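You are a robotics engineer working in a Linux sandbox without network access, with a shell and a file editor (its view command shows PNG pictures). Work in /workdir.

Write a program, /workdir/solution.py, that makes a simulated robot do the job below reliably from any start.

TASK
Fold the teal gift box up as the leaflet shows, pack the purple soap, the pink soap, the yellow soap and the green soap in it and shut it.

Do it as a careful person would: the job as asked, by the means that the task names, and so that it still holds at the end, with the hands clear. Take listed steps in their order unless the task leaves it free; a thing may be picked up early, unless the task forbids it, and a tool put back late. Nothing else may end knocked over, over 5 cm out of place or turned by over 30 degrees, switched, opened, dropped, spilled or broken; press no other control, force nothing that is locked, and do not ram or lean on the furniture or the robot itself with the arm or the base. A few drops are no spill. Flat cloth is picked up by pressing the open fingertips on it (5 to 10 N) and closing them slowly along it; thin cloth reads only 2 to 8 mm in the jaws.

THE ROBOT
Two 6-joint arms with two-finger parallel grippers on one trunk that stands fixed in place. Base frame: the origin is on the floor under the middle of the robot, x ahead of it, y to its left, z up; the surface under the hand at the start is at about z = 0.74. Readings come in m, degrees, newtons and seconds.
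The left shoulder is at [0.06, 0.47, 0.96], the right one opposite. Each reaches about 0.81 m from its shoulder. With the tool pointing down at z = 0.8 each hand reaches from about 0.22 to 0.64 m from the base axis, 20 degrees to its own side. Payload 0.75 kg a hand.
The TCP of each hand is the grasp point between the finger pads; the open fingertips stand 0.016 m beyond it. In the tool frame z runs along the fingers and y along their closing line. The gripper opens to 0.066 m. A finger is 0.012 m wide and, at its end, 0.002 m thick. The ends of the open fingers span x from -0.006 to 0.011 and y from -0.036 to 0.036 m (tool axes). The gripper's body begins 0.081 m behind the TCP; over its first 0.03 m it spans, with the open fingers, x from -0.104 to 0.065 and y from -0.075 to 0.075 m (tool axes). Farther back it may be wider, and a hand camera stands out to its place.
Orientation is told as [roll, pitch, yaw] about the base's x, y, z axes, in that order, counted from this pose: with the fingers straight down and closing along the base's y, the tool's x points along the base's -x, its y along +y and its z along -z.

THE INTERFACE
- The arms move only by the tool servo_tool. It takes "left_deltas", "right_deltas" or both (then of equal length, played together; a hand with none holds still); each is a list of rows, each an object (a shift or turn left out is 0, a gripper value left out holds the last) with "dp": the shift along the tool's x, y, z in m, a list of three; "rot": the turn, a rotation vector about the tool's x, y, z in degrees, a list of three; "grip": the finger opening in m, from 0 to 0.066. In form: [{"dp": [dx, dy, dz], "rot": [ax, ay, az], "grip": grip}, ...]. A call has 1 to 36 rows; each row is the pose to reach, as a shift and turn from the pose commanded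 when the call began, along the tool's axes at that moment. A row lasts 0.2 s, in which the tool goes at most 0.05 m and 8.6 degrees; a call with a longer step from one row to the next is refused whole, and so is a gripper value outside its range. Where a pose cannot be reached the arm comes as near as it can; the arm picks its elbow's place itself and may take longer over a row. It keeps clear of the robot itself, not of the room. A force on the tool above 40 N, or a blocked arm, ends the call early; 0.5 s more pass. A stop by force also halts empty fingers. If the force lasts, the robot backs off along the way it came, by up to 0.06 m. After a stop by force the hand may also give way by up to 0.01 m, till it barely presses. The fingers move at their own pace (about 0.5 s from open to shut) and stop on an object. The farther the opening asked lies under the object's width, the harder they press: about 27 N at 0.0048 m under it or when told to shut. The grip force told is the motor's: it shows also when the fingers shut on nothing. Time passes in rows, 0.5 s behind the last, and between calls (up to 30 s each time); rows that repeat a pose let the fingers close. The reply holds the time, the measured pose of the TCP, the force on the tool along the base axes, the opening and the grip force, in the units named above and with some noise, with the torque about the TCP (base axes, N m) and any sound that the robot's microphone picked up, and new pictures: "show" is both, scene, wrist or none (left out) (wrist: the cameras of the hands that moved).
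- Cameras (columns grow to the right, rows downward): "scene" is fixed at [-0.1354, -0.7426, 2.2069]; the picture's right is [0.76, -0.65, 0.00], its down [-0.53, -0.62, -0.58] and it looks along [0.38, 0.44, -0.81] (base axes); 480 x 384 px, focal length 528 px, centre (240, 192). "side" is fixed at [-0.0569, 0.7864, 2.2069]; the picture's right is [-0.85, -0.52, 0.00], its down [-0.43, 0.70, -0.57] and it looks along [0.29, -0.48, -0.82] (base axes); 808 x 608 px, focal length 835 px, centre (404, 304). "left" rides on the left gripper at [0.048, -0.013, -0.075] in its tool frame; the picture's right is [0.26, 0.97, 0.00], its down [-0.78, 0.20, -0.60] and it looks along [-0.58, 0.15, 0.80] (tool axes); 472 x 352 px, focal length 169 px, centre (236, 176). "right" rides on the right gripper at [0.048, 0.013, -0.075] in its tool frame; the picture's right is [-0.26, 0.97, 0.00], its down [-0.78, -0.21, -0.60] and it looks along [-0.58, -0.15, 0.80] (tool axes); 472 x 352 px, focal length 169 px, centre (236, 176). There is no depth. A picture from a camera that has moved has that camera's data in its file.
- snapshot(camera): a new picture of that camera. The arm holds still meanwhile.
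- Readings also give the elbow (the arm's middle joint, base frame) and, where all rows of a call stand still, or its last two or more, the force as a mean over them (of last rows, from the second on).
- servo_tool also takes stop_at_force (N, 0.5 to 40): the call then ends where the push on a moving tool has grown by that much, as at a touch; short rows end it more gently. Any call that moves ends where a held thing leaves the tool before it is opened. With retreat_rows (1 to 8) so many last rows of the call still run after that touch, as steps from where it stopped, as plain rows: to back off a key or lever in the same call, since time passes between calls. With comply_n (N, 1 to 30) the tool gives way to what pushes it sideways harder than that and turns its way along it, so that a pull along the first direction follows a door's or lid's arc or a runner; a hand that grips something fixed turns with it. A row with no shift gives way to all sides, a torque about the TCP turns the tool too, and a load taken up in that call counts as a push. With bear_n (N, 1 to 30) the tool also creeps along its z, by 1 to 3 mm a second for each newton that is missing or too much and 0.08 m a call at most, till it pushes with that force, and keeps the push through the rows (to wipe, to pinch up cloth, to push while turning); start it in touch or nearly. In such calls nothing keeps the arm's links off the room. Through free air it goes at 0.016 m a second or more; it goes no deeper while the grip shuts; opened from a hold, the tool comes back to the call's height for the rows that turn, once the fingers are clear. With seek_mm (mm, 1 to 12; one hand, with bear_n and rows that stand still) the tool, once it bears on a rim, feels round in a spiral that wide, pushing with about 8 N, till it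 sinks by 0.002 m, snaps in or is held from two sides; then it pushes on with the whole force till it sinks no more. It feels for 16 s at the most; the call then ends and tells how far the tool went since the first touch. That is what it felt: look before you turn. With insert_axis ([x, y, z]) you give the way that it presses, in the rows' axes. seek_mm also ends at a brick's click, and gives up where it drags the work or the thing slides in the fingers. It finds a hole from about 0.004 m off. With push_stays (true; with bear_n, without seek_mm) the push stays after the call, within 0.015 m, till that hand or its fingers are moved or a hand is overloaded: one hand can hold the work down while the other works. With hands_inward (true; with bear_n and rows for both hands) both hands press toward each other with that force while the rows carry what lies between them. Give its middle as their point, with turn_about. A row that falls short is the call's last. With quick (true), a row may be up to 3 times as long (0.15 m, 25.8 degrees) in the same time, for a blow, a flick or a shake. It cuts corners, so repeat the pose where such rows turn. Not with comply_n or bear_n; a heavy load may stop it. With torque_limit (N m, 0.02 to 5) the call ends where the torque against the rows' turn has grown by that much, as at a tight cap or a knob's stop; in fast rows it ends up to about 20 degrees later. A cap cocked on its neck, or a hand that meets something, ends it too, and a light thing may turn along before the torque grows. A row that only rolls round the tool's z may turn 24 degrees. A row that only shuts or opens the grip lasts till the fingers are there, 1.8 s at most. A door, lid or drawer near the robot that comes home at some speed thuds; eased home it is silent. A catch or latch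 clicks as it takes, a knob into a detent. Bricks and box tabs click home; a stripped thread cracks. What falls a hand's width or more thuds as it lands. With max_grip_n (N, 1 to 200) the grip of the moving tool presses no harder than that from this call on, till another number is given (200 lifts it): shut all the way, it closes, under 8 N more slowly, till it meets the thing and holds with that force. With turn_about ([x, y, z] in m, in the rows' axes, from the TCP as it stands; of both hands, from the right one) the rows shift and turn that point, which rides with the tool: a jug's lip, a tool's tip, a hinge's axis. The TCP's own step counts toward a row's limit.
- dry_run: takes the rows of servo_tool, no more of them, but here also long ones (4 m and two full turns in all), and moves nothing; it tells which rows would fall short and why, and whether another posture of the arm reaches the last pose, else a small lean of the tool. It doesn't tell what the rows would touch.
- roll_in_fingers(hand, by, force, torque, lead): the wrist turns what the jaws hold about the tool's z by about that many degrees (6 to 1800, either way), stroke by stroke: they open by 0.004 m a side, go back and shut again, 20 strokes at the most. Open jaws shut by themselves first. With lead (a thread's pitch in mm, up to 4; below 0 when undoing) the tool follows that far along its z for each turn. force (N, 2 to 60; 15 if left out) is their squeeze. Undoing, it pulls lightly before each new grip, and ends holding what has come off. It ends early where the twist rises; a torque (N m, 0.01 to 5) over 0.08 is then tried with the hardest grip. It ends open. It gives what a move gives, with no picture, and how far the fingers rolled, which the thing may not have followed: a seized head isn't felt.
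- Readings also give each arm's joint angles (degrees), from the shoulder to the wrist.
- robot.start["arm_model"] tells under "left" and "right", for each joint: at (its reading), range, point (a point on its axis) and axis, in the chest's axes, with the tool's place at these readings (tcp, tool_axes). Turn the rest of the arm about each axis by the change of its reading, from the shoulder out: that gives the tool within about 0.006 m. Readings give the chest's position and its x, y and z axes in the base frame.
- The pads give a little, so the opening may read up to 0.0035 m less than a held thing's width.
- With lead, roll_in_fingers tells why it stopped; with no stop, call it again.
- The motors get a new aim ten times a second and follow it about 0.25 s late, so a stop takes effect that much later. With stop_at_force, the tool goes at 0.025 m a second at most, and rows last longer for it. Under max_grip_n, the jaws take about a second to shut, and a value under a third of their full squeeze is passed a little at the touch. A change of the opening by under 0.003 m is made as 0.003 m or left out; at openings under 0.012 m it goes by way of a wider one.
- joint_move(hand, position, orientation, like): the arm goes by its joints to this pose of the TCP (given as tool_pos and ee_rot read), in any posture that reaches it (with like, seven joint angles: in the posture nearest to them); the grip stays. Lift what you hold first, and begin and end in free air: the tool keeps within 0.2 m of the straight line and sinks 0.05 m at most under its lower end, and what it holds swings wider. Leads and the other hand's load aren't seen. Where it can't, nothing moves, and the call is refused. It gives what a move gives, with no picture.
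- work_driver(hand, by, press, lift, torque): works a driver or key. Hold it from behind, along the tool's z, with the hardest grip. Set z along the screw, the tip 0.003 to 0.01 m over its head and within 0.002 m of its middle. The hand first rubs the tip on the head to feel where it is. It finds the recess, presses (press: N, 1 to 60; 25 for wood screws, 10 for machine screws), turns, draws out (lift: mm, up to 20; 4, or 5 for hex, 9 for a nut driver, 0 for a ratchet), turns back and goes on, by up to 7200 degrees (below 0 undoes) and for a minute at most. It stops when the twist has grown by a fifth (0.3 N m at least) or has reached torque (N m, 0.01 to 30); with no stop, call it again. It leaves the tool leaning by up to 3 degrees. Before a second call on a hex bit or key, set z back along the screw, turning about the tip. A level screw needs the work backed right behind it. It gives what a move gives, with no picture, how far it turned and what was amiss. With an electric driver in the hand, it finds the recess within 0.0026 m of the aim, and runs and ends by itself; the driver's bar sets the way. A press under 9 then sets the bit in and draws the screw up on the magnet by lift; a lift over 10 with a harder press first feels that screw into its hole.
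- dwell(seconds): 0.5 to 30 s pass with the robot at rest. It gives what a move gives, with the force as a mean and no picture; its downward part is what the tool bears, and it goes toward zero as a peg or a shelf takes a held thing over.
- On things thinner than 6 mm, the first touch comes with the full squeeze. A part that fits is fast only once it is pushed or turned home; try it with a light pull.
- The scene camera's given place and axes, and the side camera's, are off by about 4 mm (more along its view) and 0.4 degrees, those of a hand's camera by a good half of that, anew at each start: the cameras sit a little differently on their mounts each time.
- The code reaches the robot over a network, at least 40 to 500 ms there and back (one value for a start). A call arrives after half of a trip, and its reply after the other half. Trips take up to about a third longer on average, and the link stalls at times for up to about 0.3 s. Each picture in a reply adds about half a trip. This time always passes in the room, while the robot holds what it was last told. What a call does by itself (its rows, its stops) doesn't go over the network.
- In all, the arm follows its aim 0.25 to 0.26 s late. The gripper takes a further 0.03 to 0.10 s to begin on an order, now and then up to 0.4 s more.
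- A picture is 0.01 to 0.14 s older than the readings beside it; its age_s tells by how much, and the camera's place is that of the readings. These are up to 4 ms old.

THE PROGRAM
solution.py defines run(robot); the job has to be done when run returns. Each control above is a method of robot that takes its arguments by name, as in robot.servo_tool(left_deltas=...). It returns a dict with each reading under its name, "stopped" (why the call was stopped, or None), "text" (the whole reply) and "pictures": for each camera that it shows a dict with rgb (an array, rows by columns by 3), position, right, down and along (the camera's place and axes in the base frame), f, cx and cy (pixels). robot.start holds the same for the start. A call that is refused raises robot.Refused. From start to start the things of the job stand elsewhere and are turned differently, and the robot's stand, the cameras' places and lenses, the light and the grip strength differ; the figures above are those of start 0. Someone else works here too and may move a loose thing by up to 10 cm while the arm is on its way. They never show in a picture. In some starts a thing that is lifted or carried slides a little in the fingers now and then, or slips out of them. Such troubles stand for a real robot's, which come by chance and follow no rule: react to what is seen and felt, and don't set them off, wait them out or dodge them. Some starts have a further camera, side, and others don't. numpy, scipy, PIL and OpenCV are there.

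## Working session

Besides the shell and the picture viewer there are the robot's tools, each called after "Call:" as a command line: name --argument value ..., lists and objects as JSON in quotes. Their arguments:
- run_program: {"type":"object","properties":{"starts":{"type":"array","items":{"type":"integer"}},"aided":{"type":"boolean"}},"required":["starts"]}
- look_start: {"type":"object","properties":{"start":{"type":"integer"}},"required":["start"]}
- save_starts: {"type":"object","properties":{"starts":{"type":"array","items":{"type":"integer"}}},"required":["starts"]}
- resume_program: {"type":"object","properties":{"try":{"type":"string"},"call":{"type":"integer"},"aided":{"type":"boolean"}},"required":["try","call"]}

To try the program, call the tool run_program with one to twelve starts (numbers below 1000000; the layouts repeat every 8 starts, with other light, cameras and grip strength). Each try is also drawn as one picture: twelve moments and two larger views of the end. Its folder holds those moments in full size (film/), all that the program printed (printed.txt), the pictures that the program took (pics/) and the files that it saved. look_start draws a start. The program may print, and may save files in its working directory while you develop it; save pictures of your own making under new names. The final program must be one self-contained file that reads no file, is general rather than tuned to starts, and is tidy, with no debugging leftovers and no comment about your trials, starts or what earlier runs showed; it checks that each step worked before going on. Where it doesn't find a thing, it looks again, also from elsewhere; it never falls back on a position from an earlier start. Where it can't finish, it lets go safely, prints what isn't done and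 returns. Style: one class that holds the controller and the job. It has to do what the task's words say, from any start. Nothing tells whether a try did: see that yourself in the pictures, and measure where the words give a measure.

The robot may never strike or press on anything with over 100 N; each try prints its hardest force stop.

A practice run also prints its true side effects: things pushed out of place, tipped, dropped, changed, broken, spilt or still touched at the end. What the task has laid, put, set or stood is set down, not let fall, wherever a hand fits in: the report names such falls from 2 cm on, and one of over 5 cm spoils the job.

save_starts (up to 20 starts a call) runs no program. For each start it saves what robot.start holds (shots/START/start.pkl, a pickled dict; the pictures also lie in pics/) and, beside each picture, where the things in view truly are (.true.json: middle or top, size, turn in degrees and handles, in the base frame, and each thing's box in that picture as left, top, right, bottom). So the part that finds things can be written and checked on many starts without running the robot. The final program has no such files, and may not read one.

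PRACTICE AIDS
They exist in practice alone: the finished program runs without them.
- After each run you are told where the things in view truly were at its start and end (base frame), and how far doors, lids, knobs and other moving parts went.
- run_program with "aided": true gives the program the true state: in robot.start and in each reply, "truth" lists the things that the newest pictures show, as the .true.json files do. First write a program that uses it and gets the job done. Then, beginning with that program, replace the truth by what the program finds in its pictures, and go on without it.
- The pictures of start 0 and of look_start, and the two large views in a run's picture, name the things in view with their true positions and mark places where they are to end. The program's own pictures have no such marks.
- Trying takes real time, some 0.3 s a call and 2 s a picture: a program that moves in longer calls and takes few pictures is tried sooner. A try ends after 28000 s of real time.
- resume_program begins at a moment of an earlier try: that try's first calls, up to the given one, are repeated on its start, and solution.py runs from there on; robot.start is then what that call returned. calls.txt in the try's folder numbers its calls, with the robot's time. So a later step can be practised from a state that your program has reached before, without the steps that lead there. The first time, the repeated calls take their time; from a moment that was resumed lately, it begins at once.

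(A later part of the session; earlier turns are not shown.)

```bash
cd /workdir; cat dev/p2_cal.py
```

```text
    # ---- cameras ----

    @staticmethod
    def nominal_mount(hand):
        sign = SIGN[hand]
        return (np.array([0.0474, -sign * 0.0127, -0.0746]),
                np.array([[sign * 0.2565, 0.9665, 0.0], [-0.7755, sign * 0.2058, -0.5968],
                          [-0.5768, sign * 0.1531, 0.8024]]))

    def shot(self, camera, reply=None):
        """A picture with what is needed to place its camera."""
        picture = (reply or self.call("snapshot", camera=camera))["pictures"][camera]
        shot = {"camera": camera, "rgb": picture["rgb"], "f": picture["f"],
                "centre": np.array([picture["cx"], picture["cy"]], float),
                "position": np.array(picture["position"]),
                "axes": np.array([picture["right"], picture["down"], picture["along"]])}
        if camera in HANDS:
            shot["joints"] = self.read_joints(camera)
            shot["width"] = self.reading[camera + "_gripper_width"]
        return shot

    def tool_view(self, shot, mount):
        position, axes = self.nominal_mount(shot["camera"])
        return dict(shot, position=position + mount[:3] / 1000, axes=axes @ from_vector(np.radians(mount[3:])).T)

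    def view(self, shot, offset=None, error=None):
        """The shot with its camera where it truly was; error is a further shift (mm) and turn (degrees)."""
        hand = shot["camera"]
        position, axes = shot["position"], shot["axes"]
        if hand in HANDS:
            local = self.tool_view(shot, self.mount[hand])
            at, tool = self.links(hand, shot["joints"] + (self.offset[hand] if offset is None else offset))[:2]
            position, axes = at + tool @ local["position"], local["axes"] @ tool.T
        if error is not None:
            position, axes = position + error[:3] / 1000, axes @ from_vector(np.radians(error[3:])).T
        return dict(shot, position=position, axes=axes)

    def calibrate_mount(self, hand, shots):
        """Find how the hand camera sits on its mount from the outline of the open fingers."""
        points, along, inside = [], [], []
        for sign in (1, -1):
            for (start, end), count in zip(FINGER_EDGES, (24, 4, 20, 6)):
                flip, jaw = np.array([1, sign, 1]), shots[0]["width"] / 2 * Y
                points += [(start + part * (end - start) + jaw) * flip for part in np.linspace(0, 1, count)]
                along += [(end - start) * flip * 0.01] * count
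                inside += [(np.array([0, 0.006, min(-0.01, start[2] - 0.005)]) + jaw) * flip] * count
        points, along, inside = np.array(points), np.array(along), np.array(inside)

        def outline(mount):
            view = self.tool_view(shots[0], mount)
            pixels = project(view, points)
            normals = (project(view, points + along) - pixels) @ [[0, 1], [-1, 0]]
            normals *= np.sign(((pixels - project(view, inside)) * normals).sum(1))[:, None]
            return pixels, normals / np.linalg.norm(normals, axis=1)[:, None]

        mount = np.zeros(6)
        for reach in (16, 10, 5, 3, 2):
            pixels, normals = outline(mount)
            offsets = np.arange(-reach - 3, reach + 3.01, 0.25)
            found = []
            for shot in shots:
                light = profiles(shot["rgb"] @ np.float32([0.3, 0.59, 0.11]), pixels, normals, offsets)
                rise = np.nan_to_num(light[:, 16:-8] - light[:, 8:-16]) * (light[:, :-24] < 90)
                height, place = peaks(rise, offsets[12:-12])
                found.append((pixels + place[:, None] * normals, height > 20))

            def residuals(trial):
                at, across = outline(trial)
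                gaps = [((target - at) * across).sum(1)[good] for target, good in found]
                return np.r_[soften(np.concatenate(gaps) / 0.5, max(reach / 3, 1)), trial / [2, 2, 2, 0.25, 0.25, 0.25]]

            mount = least_squares(residuals, mount).x
        self.mount[hand] = mount

    # ---- the flat blank ----

    @staticmethod
    def colours(rgb):
        """How teal and how much like bare wood each pixel is."""
        red, green, blue = np.moveaxis(rgb.astype(np.float32), 2, 0)
        total = red + green + blue + 30
        teal = (np.minimum(green, blue) - red - 1.5 * np.maximum(green - blue - 0.04 * total, 0)) / total
        return teal, np.minimum((red - blue) / total, (red - 70) / 300)

    @staticmethod
    def blank_distance():
        """Signed distance to the flat blank's outline on a 1 mm grid about the box frame's origin."""
        mask = cv2.morphologyEx((BLANK > 0).astype(np.uint8), cv2.MORPH_CLOSE, np.ones((5, 5), np.uint8))
        return (cv2.distanceTransform(1 - mask, cv2.DIST_L2, 5) - cv2.distanceTransform(mask, cv2.DIST_L2, 5)) / 1000

    def find_blank(self, shots):
        """The blank's rough place: where it covers the most teal and the least wood in the fixed cameras."""
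        cell, height = 0.004, self.box[2]
        grid = np.stack(np.meshgrid(np.arange(0, 0.9, cell), np.arange(-0.6, 0.6, cell), [height], indexing="ij"), -1)
        score = 0
        for shot in shots:
            teal, wood = self.colours(shot["rgb"])
            pixels = project(shot, grid[:, :, 0]).astype(np.float32) - 0.5
            vote = (teal > 0.06).astype(np.float32) - (wood > 0.08)
            score = score + cv2.remap(vote, pixels[..., 0], pixels[..., 1], cv2.INTER_LINEAR)
        distance = self.blank_distance()
        local = np.stack(np.meshgrid(*[np.arange(-75, 76) * cell] * 2, indexing="ij"), -1)
        best = (-np.inf, None)
        for yaw in range(-90, 91, 2):
            index = np.round(local @ turn(Z, yaw)[:2, :2] * 1000 + 500).astype(int)
            gap = distance[index[..., 0], index[..., 1]]
            pattern = ((gap < 0) - 1.0 * ((gap >= 0) & (gap < 0.015))).astype(np.float32)
            match = cv2.filter2D(score, -1, pattern, borderType=cv2.BORDER_CONSTANT) / (gap < 0).sum()
            if match.max() > best[0]:
                best = (match.max(), np.r_[grid[np.unravel_index(match.argmax(), match.shape)][0], yaw])
        return best[1] if best[0] > 0.35 else None

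    def rough_offsets(self, hand, shots):
        """Joint offsets that lay the border between teal and wood roughly on the blank's outline."""
        distance = self.blank_distance()
        axes, origin = self.box_frame()
        borders = []
        for shot in shots:
            teal, wood = self.colours(shot["rgb"])
            near_wood = cv2.dilate((wood > 0.08).astype(np.uint8), np.ones((5, 5), np.uint8)) > 0
            pixels = np.argwhere((teal > 0.06) & near_wood)[::8, ::-1] + 0.5
            spots = on_level(self.view(shot), pixels, origin[2] + CARD)
            borders.append(pixels[np.linalg.norm(spots - origin, axis=1) < 0.33])

        def residuals(offset, scale):
            gaps = []
            for shot, pixels in zip(shots, borders):
                local = (on_level(self.view(shot, offset), pixels, origin[2] + CARD) - origin) @ axes
                gaps.append(map_coordinates(distance, local[:, :2].T * 1000 + 500, order=1, mode="nearest"))
            return np.r_[soften(np.concatenate(gaps) / 0.01, scale), offset / [1, 1, 1, 3, 3, 3]]

        for scale in (3, 1, 0.4):
            self.offset[hand] = least_squares(residuals, self.offset[hand], args=(scale,), diff_step=None).x

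    # ---- following the box as it is folded ----

    def votes(self, shots):
        """For each shot its view, and a thinned-out set of its teal (+1) and wood (-1) pixels."""
        samples = []
        for shot in shots:
            teal, wood = self.colours(cv2.resize(shot["rgb"], None, fx=0.2, fy=0.2, interpolation=cv2.INTER_AREA))
            vote = (teal > 0.06).astype(float) - (wood > 0.08)
            samples.append((self.view(shot), np.argwhere(vote)[:, ::-1] * 5 + 2.5, vote[vote != 0]))
        return samples

    @staticmethod
    def votes_covered(samples, box, folds):
        panels = placed_panels(box, folds)
        return np.concatenate([vote[covered(view, pixels, panels)] for view, pixels, vote in samples])

    def agreement(self, samples):
        """Near 1 where the model lies on teal, less where it lies on wood."""
        votes = self.votes_covered(samples, self.box, self.folds)
        return votes.sum() / (len(votes) + 20)

    def search_box(self, samples, boxes, guesses):
        """From the best of these places and each guess at some creases, move the
        model till it covers the most teal and the least wood."""
        unsure = list(guesses[0])

        def score(values):
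            return self.votes_covered(samples, values[:4], {**self.folds, **dict(zip(unsure, values[4:]))}).sum()

        def climb(values):
            best = score(values)
            for size in (8, 4, 2, 1, 2, 1):
                moved = True
                while moved:
                    moved = False
                    for step in np.vstack([steps, -steps]) * size:
                        trial = values + step
                        value = score(trial) if np.all(trial[4:] > -5) else best
                        if value > best + 2 * size:
                            best, values, moved = value, trial, True
            return values

        steps = np.delete(np.diag([0.002, 0.002, 0, 1.0] + [3.0] * len(unsure)), 2, 0)
        starts = [max((np.r_[box, [guess[name] for name in unsure]] for box in boxes), key=score) for guess in guesses]
        ends = [climb(start) for start in starts]
        values = ends[np.argmax([score(end) - 5 * rank for rank, end in enumerate(ends)])]
        self.box = values[:4]
        self.folds.update(zip(unsure, values[4:]))

    def rim_edges(self, view, panels, reach):
        """The rim points that are seen against the table: panel, point, pixel where it is, edge normal."""
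        index, local, outward = RIMS
        rotations, shifts = panels[0][index], panels[1][index]
        above = np.einsum("ni,ni->n", rotations[..., 2], view["position"] - shifts) > CARD / 2
        local = local + CARD * above[:, None] * Z

        def seen(points):
            return project(view, np.einsum("nij,nj->ni", rotations, points) + shifts)
        pixels = seen(local)
        normals = (seen(local + np.cross(outward, Z) * 0.001) - pixels) @ [[0, 1], [-1, 0]]
        normals *= np.sign(((seen(local + outward * 0.001) - pixels) * normals).sum(1))[:, None]
        normals /= np.linalg.norm(normals, axis=1)[:, None] + 1e-12
        strip = np.maximum(((seen(local * [1, 1, 0] + CARD * ~above[:, None] * Z) - pixels) * normals).sum(1), 0)
        beyond = pixels + (strip[:, None] + 3) * normals
        free = ~covered(view, beyond, panels) & ~covered(view, beyond + reach * normals, panels)
        free &= covered(view, pixels - 2.5 * normals, panels)
        offsets = np.arange(-reach - 4, reach + 4.01, 0.5)
        teal = np.nan_to_num(profiles(self.colours(view["rgb"])[0], pixels, normals, offsets))
        red = np.nan_to_num(profiles(view["rgb"][..., 0].astype(np.float32), beyond, normals, offsets))
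        fall = (teal[:, 6:-10] - teal[:, 10:-6]) * (teal[:, 2:-14] > 0.05) * (red[:, 10:-6] > 80)
        height, place = peaks(fall, offsets[8:-8])
        good = free & (height > 0.05)
        return index[good], local[good], (pixels + place[:, None] * normals)[good], normals[good]

    def fit_box(self, shots, unsure, spread, reaches):
        """Fit the box, its creases and the arms' joint offsets to its outline in hand pictures,
        and keep the angles of the unsure creases."""
        loose = {name: 10.0 if name in unsure else 4.0 for name, angle in self.folds.items() if angle or name in unsure}
        count = 16 + len(loose)
        spread = np.r_[spread["offset"], spread["offset"], spread["box"], list(loose.values()),
                       np.tile(spread["camera"], len(shots))]
        start = np.r_[self.calibrated["left"], self.calibrated["right"], self.box,
                      [self.folds[name] for name in loose], np.zeros(6 * len(shots))]
        used = [np.r_[6 * HANDS.index(shot["camera"]) + np.arange(6), 12:count, count + 6 * number + np.arange(6)]
                for number, shot in enumerate(shots)]

        def scene(own, shot):
            folds = {**self.folds, **dict(zip(loose, own[10:]))}
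            return self.view(shot, own[:6], own[-6:]), placed_panels(own[6:10], folds)

        def gaps(own, shot, edges):
            (view, (rotations, shifts)), (index, local, pixels, normals) = scene(own, shot), edges
            points = np.einsum("nij,nj->ni", rotations[index], local) + shifts[index]
            return ((project(view, points) - pixels) * normals).sum(1)

        values = np.r_[self.offset["left"], self.offset["right"], start[12:]]
        for reach in reaches:
            found = [self.rim_edges(*scene(values[part], shot), reach) for part, shot in zip(used, shots)]
            for _ in range(3):
                normal, slope = np.diag(spread ** -2.0), (values - start) / spread ** 2
                for part, shot, edges in zip(used, shots, found):
                    gap = gaps(values[part], shot, edges)
                    jacobian = np.stack([(gaps(values[part] + nudge, shot, edges) - gap) / nudge.max()
                                         for nudge in np.diag(spread[part]) * 1e-3], 1)
                    weight = 1 / (1 + (gap / (reach / 4)) ** 2)
                    normal[np.ix_(part, part)] += jacobian.T @ (jacobian * weight[:, None])
                    slope[part] += jacobian.T @ (gap * weight)
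                values = values - np.linalg.solve(normal, slope)
        for shot, part in zip(shots, used):
            self.offset[shot["camera"]] = values[part[:6]]
        self.box = values[12:16]
        self.folds.update((name, angle) for name, angle in zip(loose, values[16:]) if name in unsure)
        self.report_sd = dict(zip(loose, np.sqrt(np.diag(np.linalg.inv(normal)))[16:]))

    def look(self, *guesses, helpers=(), earlier=()):
        """Find the box from where the hands are. Each guess holds angles that the same few creases may have."""
        guesses = guesses or ({},)
        shots = [*earlier, *(self.shot(hand) for hand in HANDS)]
        samples, last = self.votes(shots + [self.shot(camera) for camera in helpers]), self.box
        self.search_box(samples, [last], guesses)
        if self.agreement(samples) < 0.8:
            shifts, yaws = np.arange(-0.12, 0.121, 0.03), range(-40, 41, 20)
            self.search_box(samples, [last + [x, y, 0, yaw] for x in shifts for y in shifts for yaw in yaws], guesses)
        if self.agreement(samples) < 0.6:
            self.box = last
            raise Trouble("the box is not seen")
        self.report_fit = self.agreement(samples)
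        self.fit_box(shots, list(guesses[0]), LOOK_SPREAD, (8, 4, 2))
        for hand in HANDS:
            self.rebase(hand)
        return shots

    def inspect(self, *guesses):
        """Find the box from above; failing that, from the sides and with the help of the fixed cameras."""
        for pose, helpers in ((self.over_box, ()), (self.over_side, self.fixed), (self.over_box, self.fixed)):
            if self.attempt(self.rise_to, pose):
                with suppress(Trouble):
                    return self.look(*guesses, helpers=helpers)
        raise Trouble("the box is not seen")

    def look_closer(self, shots, guesses):
        """Add a view from straight above, which shows the flaps that these shots have edge-on."""
        self.rise_to(self.over_middle)
        self.look(*guesses, earlier=shots)
        self.rise_to(self.over_box)

    def approach(self, goals, height=None):
        """Hover over the goals that a function gives, find the box from there, and go down to them."""
        for _ in range(3):
            self.travel({hand: self.raised(goal, height) for hand, goal in goals().items()}, height, hold=2)
            last = self.box
            self.look()
            if self.stands_at(last):
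                self.travel(goals(), height)
                return
            self.rise_to(self.over_box)
        raise Trouble("the box does not stay where it is")

    # ---- the table and the soaps ----

    def find_edge(self, shots):
        """The x at which the wood begins, beside the box."""
        xs, found = np.arange(0.19, 0.32, 0.001), []
        for shot in shots:
            ys = SIGN[shot["camera"]] * np.arange(0.2, 0.36, 0.005)
            grid = np.stack(np.meshgrid(xs, ys, self.box[2]), -1)[:, :, 0]
            pixels = project(self.view(shot), grid).astype(np.float32) - 0.5
            wood = cv2.remap(self.colours(shot["rgb"])[1], pixels[..., 0], pixels[..., 1], cv2.INTER_LINEAR)
            height, place = peaks(np.median(wood[:, 6:] - wood[:, :-6], 0)[None], xs[3:-3])
            found += list(place[height > 0.03])
        if not found:
            raise Trouble("the table's edge is not seen")
        return np.mean(found)

    def soap_votes(self, rgb, name):
        """+1 where a picture has that soap's colour, -1 where it has another; the wood sets the white balance.
        Dark green counts less, as the lid's print looks like that in the shade."""
        wood = rgb[self.colours(rgb)[1] > 0.08]
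        wood = np.median(wood, 0) if len(wood) > 500 else 200 * WOOD
        hue, saturation, value = cv2.split(cv2.cvtColor(np.float32(rgb * WOOD / wood), cv2.COLOR_RGB2HSV))
        light = value * wood[0] / 255
        low, high = SOAP_HUES[name]
        coloured = (saturation > 0.2) & (light > 0.2)
        own = coloured & ((hue - low) % 360 < high - low) & ((saturation > 0.45) | (light > 0.8) | (name != "yellow"))
        return np.where(own, 1 - 0.75 * (value < 0.62) * (name == "green"), -1.0 * coloured)

    @staticmethod
    def fit_soap(samples, level):
        """The place at which a soap's outline covers most of its colour in these views and their votes,
        and the largest share of the outline that has the colour."""
        spots = np.vstack([on_level(view, np.argwhere(vote == 1)[:, ::-1] + 0.5, level + 0.014)[:, :2]
                           for view, vote in samples])
        counts, xs, ys = np.histogram2d(*spots.T, [np.arange(0.2, 0.8, 0.01), np.arange(-0.6, 0.6, 0.01)])
        counts = cv2.GaussianBlur(counts, (0, 0), 2.5)
        row, column = np.unravel_index(counts.argmax(), counts.shape)
        corners = SOAP * [[x, y, z] for x in (-0.5, 0.5) for y in (-0.5, 0.5) for z in (0, 1)]

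        def inside(place):
            for view, vote in samples:
                mask = np.zeros(vote.shape, np.uint8)
                outline = np.clip(project(view, corners @ turn(Z, place[3]).T + place[:3]) - 0.5, -2000, 2000)
                cv2.fillConvexPoly(mask, cv2.convexHull(np.round(outline * 16).astype(np.int32)), 1, shift=4)
                yield vote[mask > 0]

        def score(place):
            return sum(votes.sum() for votes in inside(place))

        shifts = np.arange(-0.015, 0.03, 0.01)
        place = max((np.array([xs[row] + x, ys[column] + y, level, yaw])
                     for x in shifts for y in shifts for yaw in range(-90, 90, 15)), key=score)
        steps = np.diag([0.001, 0.001, 0, 1.5])[[0, 1, 3]]
        for size in (8, 4, 4, 2, 2, 1, 1, 0.5):
            for step in steps * size:
                trials = place + np.arange(-2, 3)[:, None] * step
                scores = np.array([score(trial) for trial in trials])
                place = trials[scores == scores.max()].mean(0)
        place[3] = (place[3] + 90) % 180 - 90
        return place, max(votes.clip(0).sum() / (len(votes) + 30) for votes in inside(place))

    def find_soap(self, name, shots, packed=False):
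        """Note where the soap is seen best in these shots, and tell whether it is seen at all.
        In the tray, which hides parts of it, all shots count together and other colours count little."""
        samples = [(self.view(shot), self.soap_votes(shot["rgb"], name)) for shot in shots]
        if packed:
            place, share = self.fit_soap([(view, vote.clip(-0.15)) for view, vote in samples], self.box[2] + CARD)
        else:
            place, share = max((self.fit_soap([sample], self.box[2]) for sample in samples), key=lambda fit: fit[1])
        self.report_soap = share
        seen = share > (0.15 if packed else 0.25)
        if seen:
            self.soaps[name] = np.r_[place[:2], self.box[2], place[3]]
        return seen

    def find_soaps(self, names):
        """Look for these soaps over both sides of the table, then over the box, then with the fixed cameras."""
        for pose, cameras in ((self.over_side, HANDS), (self.over_box, HANDS),
                              (self.over_box, self.fixed), (self.over_side, self.fixed)):
            self.rise_to(pose)
            shots = [self.shot(camera) for camera in cameras]
            names = [name for name in names if not self.find_soap(name, shots)]
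            if not names:
                return
        raise Trouble("the %s soap is not seen" % names[0])

    def survey(self):
        """Find the flat blank and the table's edge, and calibrate arms and hand cameras on the blank."""
        for pose, cameras in ((self.over_side, self.fixed), (self.over_box, self.fixed + HANDS)):
            self.both(lambda hand: [pose(hand)], hold=2, free=True)
            box = self.find_blank([self.view(self.shot(camera)) for camera in cameras])
            if box is not None:
                break
        else:
            raise Trouble("the flat box is not seen")
        self.box, beside, shots = box, [self.shot(hand) for hand in HANDS], []
        self.report("rough", self.box)
        frame = np.array([max(box[0], 0.39), 0.5 * box[1], box[2], 0])
        poses = [partial(self.pose, tip=tip, yaw=yaw, lean=lean, toward=toward, frame=frame)
                 for tip, yaw, lean, toward in SURVEY]
        for pose in poses + [self.over_box]:
            reply = self.both(lambda hand: [pose(hand)], hold=2, show="wrist", free=True)
            shots += [self.shot(hand, reply) for hand in HANDS]
        for hand in HANDS:
            own = [shot for shot in shots if shot["camera"] == hand]
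            self.calibrate_mount(hand, own)
            self.rough_offsets(hand, own)
        self.fit_box(shots, (), SURVEY_SPREAD, (10, 6, 3, 2))
        self.report("fit", self.box)
        for hand in HANDS:
            self.rebase(hand)
        if min(self.agreement([sample]) for sample in self.votes(shots)) < 0.8:
            raise Trouble("the pictures of the flat box do not agree")
        self.calibrated = dict(self.offset)
        self.edge = self.find_edge(beside)
        self.report("edge", self.edge)

    def report(self, *items):
        pass
```

```bash
cd /workdir; awk '/# ---- the soaps ----/{exit} {print}' dev/p4_fold.py; cat dev/soapt.py; cat dev/final.py; cat dev/mk.sh
```

```text
    # ---- folding the tray ----

    def hold_down(self, hand, spot, force=10.0, yaw=-90, lean=25, height=None, frame=None):
        """Pin the card to the table with the fingertips."""
        def at(z, push=0):
            return self.pose(hand, (*spot, z), yaw, lean, grip=0.05, push=(0, 0, -push), frame=frame)
        self.travel({hand: at(0.02)}, height)
        self.follow({hand: [at(0.004), at(0.004, force)]})

    def shift_box(self, x, short=0.006, over=0.006):
        """Take the box between the outer fingers of both hands and slide it, square to the robot,
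        to that distance from the table's edge, unless it is there within these margins."""
        def at(hand, z, squeeze=0.0, down=0.0, touch=True, frame=None):
            side = np.radians(self.folds[hand + " side"])
            y = 0.1129 + (max(0.04 * np.cos(side) - 0.01 * np.sin(side), 0) if touch else 0.04 * np.cos(side) + 0.008)
            if self.folds[hand + " side"] > 10:
                z, down = z + 0.005, 0.0
            return self.pose(hand, (along, y, z), 0, 10, 90, 0.05, 1, (0, -squeeze, -down), frame)
        along = 0.03 if self.folds["left side"] < 45 else 0.0
        target = np.array([self.edge + x, 0, self.box[2], 0])
        aim = target.copy()
        for attempt in range(5):
            error = self.box - target
            if -short < error[0] < over and abs(error[1]) < 0.025 and abs(error[3]) < 3:
                return
            aim -= np.clip(error, -0.008, 0.008) * [attempt > 0, 0, 0, 0]
            self.approach(lambda: {hand: at(hand, 0.02, touch=False) for hand in HANDS})
            self.both(lambda hand: [at(hand, 0.001, touch=False), at(hand, 0, 0, 1.5, touch=False),
                                    at(hand, 0, 0, 1), at(hand, 0, 3, 1)], step=0.008)
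            self.both(lambda hand: [at(hand, 0, 3, 1, frame=frame) for frame in np.linspace(self.box, aim, 4)],
                      step=0.015, hold=2)
            self.box = aim.copy()
            self.both(lambda hand: [at(hand, 0), at(hand, 0.005, touch=False), at(hand, 0.05, touch=False)])
            self.inspect()
        raise Trouble("the box does not slide to its place")

    def scoop(self, hand, x, y, z, toward=90, push=(0, 0, 0), frame=None):
        """The goal that puts the lower finger of the open, leaning hand there, pad up."""
        return self.pose(hand, (x, y, z), toward - 90, 45, toward, OPEN, 1, push, frame)

    def edge_scoop(self, hand, x, y, z, eased=0.0, ahead=0.0):
        """A scoop that fits between the table's edge and the robot's body; fully eased it is a plain one."""
        return self.pose(hand, (x, y, z), -15 + 12 * eased, 35 + 10 * eased, 60 + 27 * eased, OPEN, 1, (ahead, 0, 0))

    def flap_arc(self, hand, x, crease, radii, angles, force=0.0, frame=None):
        """Goals that lead the lower fingertip round a crease along x, behind the flap."""
        goals = []
        for radius, angle in np.broadcast(radii, angles):
            sin, cos = np.sin(np.radians(angle)), np.cos(np.radians(angle))
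            push = force * np.array([0, -sin, cos])
            goals.append(self.scoop(hand, x, crease + radius * cos + 0.003 * sin,
                                    max(0.004, CARD / 2 + radius * sin - 0.003 * cos), 90, push, frame))
        return goals

    def start_side(self, hand):
        """Bend a side up a little by its front ear, which hangs over the table's edge."""
        def at(y, z):
            return self.edge_scoop(hand, x, y, z)
        self.shift_box(0.043, 0.005, 0.006)
        x = self.edge - 0.028 - self.box[0]
        self.approach(lambda: {hand: at(0.167, 0.01)})
        self.hold_down(OTHER[hand], (-0.005, 0.0))
        self.follow({hand: [at(0.165, -0.008), at(0.143, -0.008), at(0.137, 0.008), at(0.131, 0.022)]}, step=0.005)
        self.wait(2)
        self.report("side started")
        self.follow({hand: [at(0.14, 0.005), at(0.17, 0.005)]}, step=0.01)

    def fold_side(self, hand):
        """Get under a started side and bend it far over, from where it springs back nearly upright."""
        def arc(angles, force=0.0):
            return self.flap_arc(hand, 0, 0.1114, 0.03, angles, force)
        self.shift_box(0.05, 0.012, 0.1)
        self.approach(lambda: {hand: self.scoop(hand, 0, 0.167, 0.015)})
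        self.hold_down(OTHER[hand], (0, 0))
        self.follow({hand: [self.scoop(hand, 0, 0.163, 0.004)] + arc(range(10, 101, 10), 2.5)}, step=0.01)
        self.steer({hand: arc((112, 122, 128, 130), 2.5)}, 2, step=0.01)
        self.wait(10)
        self.report("side over")
        self.follow({hand: arc(range(120, 49, -10)) + [self.scoop(hand, 0, 0.155, 0.03)]}, step=0.01)

    def fold_ears(self, ears):
        """Take one hand's front ear and the other's back ear by their faces and swing them in."""
        def at(hand, angle, side=85, grip=None):
            end = -1 if "front" in ears[hand] else 1
            name = ears[hand].replace(hand, "left")
            rotation, shift = panel_poses({"left side": side, name: angle})[name]
            tip = rotation @ [end * 0.0937, 0.1284, CARD / 2] + shift
            lean = np.interp(angle, [50, 90, 130, 145], [0, 18, 18, 12])
            return self.pose(hand, tip, (end - 1) * 90 - end * angle, lean, 90 + end * (90 - angle), grip)
        self.shift_box(0.086, 0.012, 0.03)
        start = {hand: max(self.folds[ears[hand]], 0) for hand in HANDS}
        self.approach(lambda: {hand: at(hand, start[hand], 72, 0.042) for hand in HANDS})
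        self.both(lambda hand: [at(hand, start[hand], 80, 0.02)])
        self.grasp(HANDS, 200, 0.0008, 0.005)
        self.both(lambda hand: [at(hand, angle) for angle in np.linspace(start[hand] + 10, 145, 14)], step=0.01)
        self.wait(8)
        self.report("ear over")
        self.check_grip(HANDS, 0.0008, 0.005)
        self.both(lambda hand: [at(hand, angle, 80) for angle in range(135, 84, -10)], step=0.01)
        self.release(HANDS, 0.016)

    def raise_front(self, hand):
        """Lift the front wall, which hangs over the table's edge, from its side."""
        def at(angle, y):
            sin, cos = np.sin(np.radians(angle)), np.cos(np.radians(angle))
            return self.edge_scoop(hand, -0.0592 - radius * cos - 0.009 * sin, y, 0.053 * sin - 0.009 * cos,
                                   min(angle / 90, 1), 1.5 * sin ** 3)
        self.shift_box(0.086)
        radius = self.box[0] - 0.0592 - (self.edge - 0.031)
        self.approach(lambda: {hand: self.edge_scoop(hand, -0.0592 - radius, 0.13, 0.01)})
        self.hold_down(OTHER[hand], (0.025, 0.0), 15, yaw=90, lean=30)
        self.follow({hand: [at(0, 0.128), at(0, 0.1), at(10, 0.094)]}, step=0.005, hold=0)
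        self.follow({hand: [at(angle, 0.094) for angle in range(20, 101, 10)]}, step=0.01)
        self.wait(10)
        self.report("front up")
        self.follow({hand: [at(angle, 0.094) for angle in range(90, 29, -10)]
                     + [at(30, 0.135), self.edge_scoop(hand, -0.09, 0.16, 0.03)]}, step=0.01)

    def roll_front(self, hand):
        """Roll the inner wall over with the far finger. The other hand holds its side: upright, the side
        stops the front wall; leaning out, it props the ridge with its ear, so that the inner crease bends."""
        def side(y, z, out, grip, push=0):
            return self.pose(other, (0.025, y, z), 0, *polar(10, out), grip, push=(0, 0, -push))

        def at(x, z, grip, back, ahead=0.0, down=0.0):
            return self.pose(hand, (x, 0.053, z), -90, *polar(-back, 18), grip, 1, (ahead, 0, -down))
        other = OTHER[hand]
        curled = self.folds["top"] + self.folds["inner"] > 45
        entry = BEHIND_CURL if curled else BEHIND_WALL
        self.shift_box(0.143, 0.015, 0.02)
        self.approach(lambda: {other: side(0.116, 0.008, 0, 0.042)}, 0.08)
        self.follow({other: [side(0.112, 0.007, 1.5, 0.012)]})
        self.grasp([other], 200, 0.0008, 0.005)
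        self.follow({other: [side(0.112, 0.005, 1.5, 0, 12)]})
        self.folds[other + " side"] = 88
        self.travel({hand: at(*entry[0])}, 0.09)
        self.follow({hand: [at(*goal) for goal in entry[1:]]}, step=0.004, swing=3)
        for tight in (0.004 * curled, 0.004):
            for out, x, z, grip, *rest in ROLL:
                self.follow({hand: [at(x - tight, z, grip - 2 * tight, *rest)],
                             other: [side(0.112, 0.005, out, 0, 12)]}, step=0.003, swing=3)
                self.report("roll")
            with suppress(Trouble):
                self.grasp([hand], 200, 0.006, 0.012)
                break
        self.check_grip([hand], 0.006, 0.012)
        self.folds.update(front=90, top=58, inner=121)
        self.report("squeezed")

    def press_top(self, hand):
        """Bear on the ridge of the rolled wall with the shut fingers, a little under the arm's force limit."""
        def at(z, down=0.0):
            return self.pose(hand, (-0.0515, 0.07, z), 0, 27, 48, 0, push=(0, 0, -down))
        self.approach(lambda: {hand: at(0.058)}, 0.06)
        down = 10.0
        for _ in range(4):
            self.follow({hand: [at(0.042, down)]}, step=0.003, hold=3)
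            self.report("press", down, self.reading[hand + "_contact_force"], self.tip(hand))
            missing = 34 - np.linalg.norm(self.reading[hand + "_contact_force"])
            if missing < 2.5:
                break
            down += min(0.7 * missing, 8)
        self.wait(4)
        self.report("pressed")

    def lock_front(self, hand):
        """Roll the front wall over the ears and press its tabs home, while
        the pinching hand drags the inner wall down."""
        other = OTHER[hand]
        self.roll_front(hand)
        self.follow({other: [self.eased(other)]})
        self.release([other], 0.03)
        self.grasp([hand], 10, 0.006, 0.012)
        self.press_top(other)
        for down in (10, 15, 19):
            self.follow({hand: [(*self.goal[hand][:3], -down * Z)]}, hold=8)
            self.report("dragged")
        self.wait(3)
        self.release([hand], 0.02)
        self.report("released")
        self.folds.update(top=85, inner=95)
        self.press_top(hand)

    # ---- folding the lid ----

    def pinch(self, hand, grip=None, frame=None):
        """The goal that has the front wall between the fingers."""
        return self.pose(hand, (-0.056, 0.045, 0.014), -90, 18, grip=grip, frame=frame)

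    def take_tray(self, hand, x, y, yaw):
        """Grip the front wall and slide the box to that place."""
        self.approach(lambda: {hand: self.pinch(hand, 0.04)})
        self.grasp([hand], 200, 0.006, 0.014)
        start, self.box = self.box, np.array([x, y, self.box[2], yaw])
        self.follow({hand: [self.pinch(hand, frame=frame) for frame in np.linspace(start, self.box, 7)]}, step=0.012)
        self.check_grip([hand], 0.006, 0.014)

    def move_tray(self, x, y, yaw):
        """Slide the tray to that place, unless it stands there."""
        for _ in range(4):
            if self.stands_at([x, y, 0, yaw]):
                return
            self.take_tray("left", x, y, yaw)
            self.release(["left"], 0.035)
            self.inspect()
        raise Trouble("the box does not slide to its place")

    def get_under(self, hand, outside, inside):
        """Tip the tray with the other hand, which holds it, and slide a finger under the lid.
        Two functions give the finger's goals."""
        other = OTHER[hand]
        self.approach(lambda: {hand: outside()}, 0.07)
        axes, origin = self.box_frame()
        position, rotation = self.goal[other][:2]
        pivot, tip = origin - 0.0607 * axes[:, 0], turn(axes[:, 1], -10)
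        self.follow({other: [(pivot + tip @ (position - pivot), tip @ rotation, None, np.zeros(3))]}, swing=3)
        self.report("tipped")
        self.follow({hand: [inside()]}, step=0.012)
        self.follow({other: [(position, rotation, None, -3 * Z)]}, swing=3)
        self.release([other], 0.035)

    def sideways(self):
        """The frame, square to the robot, of the box that stands with its lid to the right."""
        return self.box + [0, 0, 0, 90]

    def fold_flap(self, hand, name, angle):
        """Bend a flap of the lid over to that angle, from which it springs back."""
        def frame():
            return self.sideways() if name == "tuck" else self.box

        def arc(angles, force=0.0):
            radii = np.interp(angles, [60, 110], [0.028, 0.023])
            return self.flap_arc(hand, along, crease, radii, angles, force, frame())

        def beyond(distance, z):
            return self.scoop(hand, along, crease + distance, z, frame=frame())
        other = OTHER[hand]
        if name == "tuck":
            self.take_tray(other, self.edge + 0.135, 0.085, -90)
            along, crease, spot, extra = -0.04, 0.2087, (0.04, -0.145), 3
        else:
            self.take_tray(other, self.edge + 0.1, SIGN[other] * 0.05, 0)
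            along, crease, spot, extra = 0.162, 0.107, (0.14, 0.0), 1
        self.get_under(hand, lambda: beyond(0.05, 0.006), lambda: beyond(0.018, 0.005))
        self.hold_down(other, spot, 15, height=0.09, frame=frame())
        self.report("held")
        self.follow({hand: arc(np.linspace(30, angle - 30, 9), 2.5)}, step=0.01)
        self.steer({hand: arc(angle - np.array([25, 12, 4, 0]), 2.5)}, extra, step=0.01)
        self.wait(10)
        self.report("flap over")
        self.follow({hand: arc(angle * np.linspace(1, 0.5, 7)) + [beyond(0.025, 0.05)]}, step=0.01)

    def raise_back(self):
        """Lift the lid by its end till the back wall stands against the ears."""
        def at(y, z):
            return self.scoop("right", -0.035, y, z, frame=self.sideways())

        def arc(angles):
            return self.flap_arc("right", -0.035, 0.0592, 0.128, angles, 0.8, self.sideways())
        self.take_tray("left", self.edge + 0.135, 0.085, -90)
        self.get_under("right", lambda: at(0.242, 0.006), lambda: at(0.187, 0.006))
        self.hold_down("left", (0.04, 0.012), 12, yaw=90, frame=self.sideways())
        self.follow({"right": arc(range(10, 101, 10))}, step=0.012)
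        self.wait(10)
        self.report("back up")
        self.folds["back"] = 45
        self.follow({"right": arc(range(90, 39, -10)) + [at(0.21, 0.1)]}, step=0.012)

    def shut_lid(self):
        """The right hand brings the lid down. The left one straddles the front wall, and its inner
        finger keeps the tuck steep till the tuck's edge is down behind the wall."""
        def on_lid(back, lid, away=0.0):
            lid = 53 if bent else lid
            reach = np.interp(lid, [8, 25, 40, 53], [0.095, 0.075, 0.062, 0.052])
            lean = np.interp(lid, [8, 25, 40, 53], [50, 48, 45, 47])
            rotation, shift = panel_poses({"back": back, "lid": lid})["lid"]
            x, _, z = rotation @ [0.1003 + reach, 0, -0.003] + shift
            force = rotation[:, 2] * 0.1 / reach * (away == 0)
            return self.pose("right", (0, x + away, z), 0, lean, 90, OPEN, -1, (0, force[0], force[2]), self.sideways())

        def on_back(lean, ahead, down):
            return self.pose("right", (0, 0.0625, 0.03), 0, lean, 90, OPEN, 1, (0, -ahead, -down), self.sideways())

        def on_front(y, z, lean=25, grip=0.033, ahead=0.0):
            return self.pose("left", (0, y, z), 0, lean, 90, grip, 1, (0, -ahead, 0), self.sideways())

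        def guide(*steps):
            self.steer({"left": [on_front(0.0635, 0.021, lean, grip, 1.2) for lean, grip, _, _ in steps],
                        "right": [on_back(lean, 1.2, down) for _, _, lean, down in steps]},
                       2, step=0.008, max_grip_n=10)
        self.move_tray(self.edge + 0.115, 0.03, -90)
        bent = self.folds["lid"] > 22
        back = self.folds["back"] + self.folds["lid"] - 53 * bent
        self.approach(lambda: {"left": on_front(0.074, 0.02, 35, 0), "right": on_lid(back - 5, 0, 0.04)})
        self.follow({"left": [on_front(0.064, 0.02, 35, 0)]})
        self.follow({"right": [on_lid(back, 0), on_lid(65, 8), on_lid(88, 12)]}, step=0.008)
        self.steer({"right": [on_lid(90, lid) for lid in (25, 40, 53)],
                    "left": [on_front(0.064, 0.02, 35, 0)] * 3}, 3, step=0.008)
        self.follow({"left": [on_front(0.085, 0.025, 35, 0), on_front(0.111, 0.051)],
                     "right": [on_back(40, 0, 2)]}, step=0.01)
        self.report("ready")
        self.folds.update(back=90, lid=53)
        self.look()
        self.steer({"left": [on_front(0.091, 0.048), on_front(0.079, 0.042, ahead=1.2),
                             on_front(0.069, 0.036, ahead=1.2)],
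                    "right": [on_back(40, ahead, 2) for ahead in (0, 1, 1.2)]}, 2, step=0.008)
        guide((26, 0.031, 38, 2), (29, 0.028, 32, 3), (33, 0.024, 26, 3.5), (37, 0.021, 21, 4), (38, 0.021, 19, 5))
        for _ in range(2):
            if self.tip("right", -1)[2] > 0.059:
                guide((38, 0.028, 19, 5), (38, 0.021, 19, 7))
        if self.tip("right", -1)[2] > 0.064:
            raise Trouble("the lid does not come down")
        self.report("guide", self.width("left"), self.tip("left", -1), self.tip("right", -1))
        # The left jaws may have clamped the wall: they open a little before they leave.
        for y, z, ahead in (*np.linspace((0.068, 0.0175, 1.2), (0.079, 0.0445, 0), 5), (0.133, 0.059, 0)):
            self.follow({"left": [on_front(y, z, 38, 0.027, ahead)], "right": [on_back(19, 0, 5)]}, step=0.008)
            self.report("w")
        self.report("left out")
        self.follow({"right": [on_back(16, 0, 5), on_back(12, 0, 7)]}, step=0.008)
        self.wait(3)
        self.report("pressed")

    def press_lid(self):
        """Press down a lid that stands ajar with its tuck inside."""
        def at(z, down=0.0):
            return self.pose("left", (0, 0, z), 0, 15, 90, 0, push=(0, 0, -down), frame=self.sideways())
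        self.approach(lambda: {"left": at(0.07)})
        self.follow({"left": [at(0.052), at(0.041, 7)]}, step=0.004)
        self.wait(3)
        self.report("pressed")

    def settled_lid(self):
        """The angle of back wall and lid together, once the card has had time to spring back."""
        self.attempt(self.rise_to, self.over_box)
        self.wait(15)
        self.inspect(SHUT, SPRUNG, {name: self.folds[name] for name in SHUT})
        return self.folds["back"] + self.folds["lid"]

def main(s):
    global GRASPS
    plan=['skew+moved','overtray','ok','wall','ok','ok','askew','ok','ok','ok','ok','ok','ok','ok','ok']; ps,ci,G=s.pack_soap,s.carry_in,GRASPS
    def pack_soap(n,slot):
        global GRASPS
        s.mode=plan.pop(0); print('TEST',s.mode,n,slot); GRASPS={'skew+moved':((35,-25),),'overtray':((35,25),)}.get(s.mode,G)
        try: ps(n,slot)
        finally: GRASPS=G; t=s.truth[n+' soap']; print('   ->',t['centre'],t['yaw']+90,t['tilt'])
    def carry_in(hand,at,slot):
        print('   width',s.width(hand))
        if s.mode=='ok': return ci(hand,at,slot)
        if s.mode=='skew+moved':
            s.stands_at=lambda p:False
            try: return ci(hand,at,slot)
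            finally: del s.stands_at
        def sd(h,goal):
            del s.set_down
            if s.mode=='overtray': raise Trouble('test trouble over the tray')
            y,yaw={'wall':(.103,0),'askew':(.06,40)}[s.mode]
            s.follow({h:[at(s.box+[.004,SIGN[h]*y,CARD,yaw],.048)]},step=.015); s.release([h],.05); s.grasp([h],15,.012,.045)
        s.set_down=sd; ci(hand,at,slot)
    s.pack_soap,s.carry_in=pack_soap,carry_in
    try: job(s,7,7)
    finally: del s.pack_soap,s.carry_in
Dev.ck=lambda s,n:None
# builds the final program (no reports) as /workdir/solution.py
import glob,re
t=''.join(open(f).read() for f in sorted(glob.glob('/workdir/dev/p[0-9]_*.py')))
t=t.replace('\n    def report(self, *items):\n        pass\n','')
t=re.sub(r'(?m)^ *self\.report\w*[ (].*\n','',t)
t=re.sub(r'(?m)^.*# dev\n','',t)
t+='\n\ndef run(robot):\n    BoxPacker(robot).work()\n'
open('/workdir/solution.py','w').write(t); compile(t,'solution.py','exec'); print(len(t.split('\n')),'lines', 'report' in t)
#!/bin/bash
# usage: mk.sh experiment.py [checkpoint.pkl]
cd /workdir
cat dev/p[0-9]_*.py dev/dbg.py $1 > solution.py
if [ -n "$2" ]; then echo "STATE='$(base64 -w0 $2)'" >> solution.py; python3 -c "import pickle;print('resume at call',pickle.load(open('$2','rb'))['n'])"; else echo "STATE=None" >> solution.py; fi
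python3 -m py_compile solution.py
```

```bash
cd /workdir; grep -h "holds\|moved\|not where\|too near" runs/085_start*/printed.txt runs/089_start*/printed.txt | sort | uniq -c; ls runs | tail -12; cat dev/dbg.py | head -80; cat runs/092_start34/out.txt | cut -c1-200 | head -70
```

```text
      3 pack soap: the left hand holds 0.0 mm
      1 pack soap: the right hand holds 0.0 mm
      1 pack soap: the right hand holds 0.8 mm
      1 park soap: the right hand holds 0.0 mm
087_start32
088_start32
089_start33
089_start34
089_start35
089_start36
089_start37
089_start38
090_start34
090_start37
091_start37
092_start34

import pickle, base64, traceback, time
np.set_printoptions(precision=4,suppress=True,linewidth=220)
SHORT={'left side':'left side','right side':'right side','front wall':'front','wall top':'top','inner wall':'inner','back wall':'back','lid':'lid','lid flap':'tuck','left lid wing':'left wing','right lid wing':'right wing'}
def ab(n): return ''.join(w[0] for w in n.split()) if ' ' in n else n
class Dev(BoxPacker):
    def boot(s,state=None):
        s.log=[]; s.looks=[]; s.shots=[]; s.n=0; s.truth={}
        if state:
            d=pickle.loads(base64.b64decode(state)); s.__dict__.update(d)
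            s.reading=dict(s.reading,**{k:v for k,v in s.robot.start.items()})
            s.robot.start['pictures']=dict.fromkeys(d.get('cams',('scene',)))
            if 'fixed' not in d: s.fixed=tuple(c for c in s.robot.start['pictures'] if c not in HANDS)
            if 'calibrated' not in d: s.calibrated=dict(s.offset)
            if not hasattr(s,'adrift'): s.adrift=set()
            if not hasattr(s,'looks'): s.looks=[]
            if 'goal' not in d:
                s.goal={}; [s.rebase(h) for h in HANDS]
        s.note(s.robot.start)
    def note(s,r):
        for t in r.get('truth') or []:
            n=t['name'].replace('teal gift box ',''); s.truth[SHORT.get(n,n)]=dict(t,n=s.n)
    def call(s,control,**a):
        r=super().call(control,**a); s.n+=1; s.note(r)
        s.log.append(dict(n=s.n,r={k:v for k,v in r.items() if k!='pictures'},offset=dict(s.offset),aim=dict(s.aim),heading=dict(s.heading),box=s.box.copy(),folds=dict(s.folds)))
        for l in r['text'].split('\n'):
            if any(w in l for w in('reach','sound','clear','click','short','hear','stopped')): print('  >',s.n,l[:160])
        return r
    def report(s,*a):
        if s.dry: return
        if len(a)==1 and s.truth: s.tr(a[0])
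        else: print(s.n,*a)
    def play(s,tracks,**k):
        st={h:(s.aim[h]+s.offset[h],s.grip[h]) for h in HANDS}; worst={}
        for i in range(0,len(next(iter(tracks.values()))),1):
            for h,t in tracks.items(): st[h]=(t[i][0]+s.offset[h],t[i][1])
            if s.dry:
                for n,v in clearances(s,st,tracks if k.get('free') and i>2 else ()).items(): worst[n]=min(worst.get(n,1),v)
        bad={n:round(v*1000) for n,v in worst.items() if v<(.022 if 'j6' in n else .015 if 'table' in n else .012)}
        bad,s.lastbad={n:v for n,v in bad.items() if v<s.lastbad.get(n,99)-1},bad
        if bad: print('  !! call',s.n+1,traceback.extract_stack()[-3].name,traceback.extract_stack()[-4].name,bad)
        return super().play(tracks,**k)
    carrier=None; dry=False; shown={}; lastbad={}
    def soap(s,n):
        t=s.truth[n+' soap']; return np.r_[np.array(t['centre'][:2])+s.tdelta[:2],s.box[2],(t['yaw']+180)%180-90]
    def ck(s,name):
        if s.dry: return
        s.cams=list(s.robot.start['pictures']); d={k:v for k,v in s.__dict__.items() if k not in('robot','log','looks','shots')}; d['reading']={k:v for k,v in s.reading.items() if k!='pictures'}
        pickle.dump(d,open(f'ck_{name}.pkl','wb')); print('== ck',name,'call',s.n,'t',s.reading['t'])
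    def tr(s,tag=''):
        if s.dry: return
        b=s.truth.get('teal gift box'); 
        f=' '.join('%s=%.0f'%(''.join(w[0] for w in n.split()) if ' ' in n else n,t['now']) for n,t in sorted(s.truth.items()) if 'now' in t and t['n']==s.n and abs(t['now']-s.shown.get(n,0))>1.5)
        s.shown={**s.shown,**{n:t['now'] for n,t in s.truth.items() if 'now' in t and t['n']==s.n and abs(t['now']-s.shown.get(n,0))>1.5}}
        print(s.n,tag,'|',f,'|',(b['centre'],b['yaw']+90,b['tilt']) if b and b['n']==s.n else '','| err L',s.err('left'),'R',s.err('right'),'Ft %.1f %.1f'%(s.ft('left'),s.ft('right')))
    def shot(s,c,reply=None):
        r=super().shot(c,reply); s.shots.append(dict(r,n=s.n,truth=dict(s.truth),box=s.box.copy(),folds=dict(s.folds),offset=dict(s.offset))); return r
    def look(s,*g,**k):
        if s.dry:
            if g: s.folds.update(g[0])
            return [None]
        b=s.box.copy(); r=super().look(*g,**k)
        e=''
        if s.truth:
            if not hasattr(s,'tdelta'): s.tdelta=s.box-s.tbox(); print('tdelta',s.tdelta)
            e=(s.box-s.tbox()-s.tdelta)*[1000,1000,1000,1]; e[3]=(e[3]+180)%360-180; e='err %s'%e[[0,1,3]].round(1)
        fr=[f.name for f in traceback.extract_stack()]; tag=fr[-2][:3]+':'+fr[-3]
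        print(s.n,tag,'a%.2f'%s.report_fit,'mv',((s.box-b)*[1000,1000,1000,1])[[0,1,3]].round().astype(int),e,' '.join('%s=%.0f~%.0f(%s)'%(ab(n),s.folds[n],s.report_sd[n],s.truth.get(n,{}).get('now')) for n in (g[0] if g else ())))
        return r
    def report_second(s,shots,guesses,short):
        if short or not SECOND: return
        keep=s.box.copy(),dict(s.folds),dict(s.offset)
        s.attempt(s.look_closer,shots,guesses)
        s.box,s.folds,s.offset=keep; [s.rebase(h) for h in HANDS]
    def find_soap(s,n,shots,*a):
        if s.dry: return True
        r=super().find_soap(n,shots,*a); t=s.truth.get(n+' soap'); e=''
        if t and r and hasattr(s,'tdelta'):
            e=(s.soaps[n]-s.soap(n))*[1000,1000,0,1]; e[3]=(e[3]+90)%180-90; e='err %s'%e[[0,1,3]].round().astype(int)
        if a or len(shots)==1 or not r or s.report_soap<.45 or n not in s.told: print(s.n,n,'%.2f'%s.report_soap,s.soaps.get(n),e)
369 app:take_tray a0.98 mv [ 1 -1  0] err [-0.2 -1.3 -0.8] 
376 ins:move_tray a0.95 mv [ 1 -1  0] err [-0.7 -0.1 -0.3] 
382 filled {}
TEST skew+moved purple 0.0245
384 purple 0.67 [  0.428    0.2525   0.7396 -36.    ] err [ 2 -3 -2]
   width 0.0353
   -> [0.423, 0.257, 0.776] -60.0 0
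pack soap: the left hand cannot reach [0.41  0.27  0.786]
396 ins:pack a0.97 mv [1 0 0] err [ 0.3 -0.2 -0.3] 
398 purple 0.37 [  0.4205   0.265    0.7396 -72.75  ] err [ -1   7 -13]
402 filled {}
TEST overtray purple 0.0245
404 purple 0.68 [  0.424    0.255    0.7396 -58.5   ] err [ 2 -3  2]
   -> [0.422, 0.259, 0.749] -60.0 0
pack soap: the left hand cannot reach [0.417 0.259 0.761]
411 ins:pack a0.98 mv [0 0 0] err [ 0.4 -0.1 -0.3] 
413 purple 0.37 [  0.4215   0.27     0.7397 -72.75  ] err [  0  12 -13]
417 filled {}
TEST ok purple 0.0245
419 purple 0.64 [  0.4235   0.255    0.7397 -60.75  ] err [ 2 -3 -1]
   width 0.0353
425 car:carry_in a0.97 mv [0 0 0] err [ 0.7 -0.  -0.1] 
430 packed | back=46 lbe=86 lid=0 top=83 | ([0.355, 0.0, 0.741], 0.0, 0) | err L [ 0 -1  0] R [-2  1 -2] Ft -0.3 0.1
   -> [0.36, 0.026, 0.752] 0.0 0
433 ins:pack a0.97 mv [0 0 0] err [ 0.4 -0.  -0.4] 
435 purple 0.57 [0.361  0.025  0.7397 0.    ] err [1 0 0]
439 filled {0.0245: 'purple'}
TEST wall pink 0.073
441 pink 0.67 [ 0.5885  0.27    0.7397 25.5   ] err [ 2 -2  0]
   width 0.0353
447 car:carry_in a0.98 mv [0 0 0] err [ 0.4 -0.1 -0.2] 
   -> [0.359, 0.094, 0.761] -57.0 90
pack soap: the left hand holds 0.0 mm
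459 ins:pack a0.93 mv [0 0 0] err [ 0.5 -0.1 -0.3] 
461 purple 0.57 [ 0.36    0.025   0.7396 -1.125 ] err [ 0  0 -1]
461 pink 0.42 [  0.358    0.0755   0.7396 -24.    ] err [ -1 -17  33]
465 filled {0.0245: 'purple', 0.073: 'pink'}
TEST ok yellow -0.0245
467 yellow 0.64 [ 0.314  -0.251   0.7396  0.    ] err [2 1 0]
   width 0.0353
473 car:carry_in a0.93 mv [2 0 0] err [ 2.2  0.  -0.2] 
478 packed |  | ([0.355, 0.0, 0.741], 0.0, 0) | err L [ 0 -1 -3] R [ 0  1 -1] Ft 0.0 -0.2
   -> [0.36, -0.024, 0.752] 1.0 0
481 ins:pack a0.87 mv [-1  0  0] err [ 0.7 -0.1 -0.3] 
483 purple 0.59 [ 0.361   0.024   0.7396 -1.5   ] err [ 1 -1 -2]
483 pink 0.42 [  0.359    0.0755   0.7396 -27.    ] err [  0 -17  59]
483 yellow 0.62 [ 0.361  -0.023   0.7396  2.25  ] err [1 2 1]
487 filled {0.0245: 'purple', -0.0245: 'yellow'}
TEST ok pink 0.073
489 pink 0.55 [0.367  0.0955 0.7396 4.5   ] err [  8   3 -90]
491 pink 0.57 [ 0.365   0.101   0.7396 -1.5   ] err [ 6  8 84]
   width 0.0201
498 packed |  | ([0.352, -0.028, 0.741], 0.0, 0) | err L [ 1 -1 -3] R [ 0  2 -2] Ft -0.3 -0.1
   -> [0.355, 0.073, 0.761] -85.0 90
501 ins:pack a0.89 mv [ -4 -28   0] err [-0.8  0.1 -0.5] 
504 app:take_tray a0.87 mv [1 0 0] err [-0.3 -0.2 -0.4] 
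511 ins:move_tray a0.87 mv [-4 -3 -1] err [-0.2  0.2 -0.4] 
513 purple 0.58 [0.3563 0.0225 0.7397 0.    ] err [2 0 0]
513 pink 0.29 [  0.354    0.0835   0.7397 -15.    ] err [  0 -14  71]
513 yellow 0.61 [ 0.355  -0.026   0.7397  1.5   ] err [0 1 2]
517 filled {0.0245: 'purple', -0.0245: 'yellow'}
TEST askew pink 0.073
519 pink 0.56 [ 0.3633  0.099   0.7397 10.5   ] err [ 10   1 -84]
521 pink 0.57 [0.362  0.104  0.7397 9.    ] err [  8   6 -85]
   width 0.0213
   -> [0.349, 0.053, 0.761] -47.0 90
pack soap: the left hand holds 0.0 mm
535 ins:pack a0.86 mv [ 67 -27  40] err [ 5.6 -1.3  0. ] 
538 app:take_tray a0.87 mv [-4  1  0] err [ 1.4 -0.2  0.2] 
545 ins:move_tray a0.86 mv [-3  1  0] err [-0.1  0.5 -0.3] 
```

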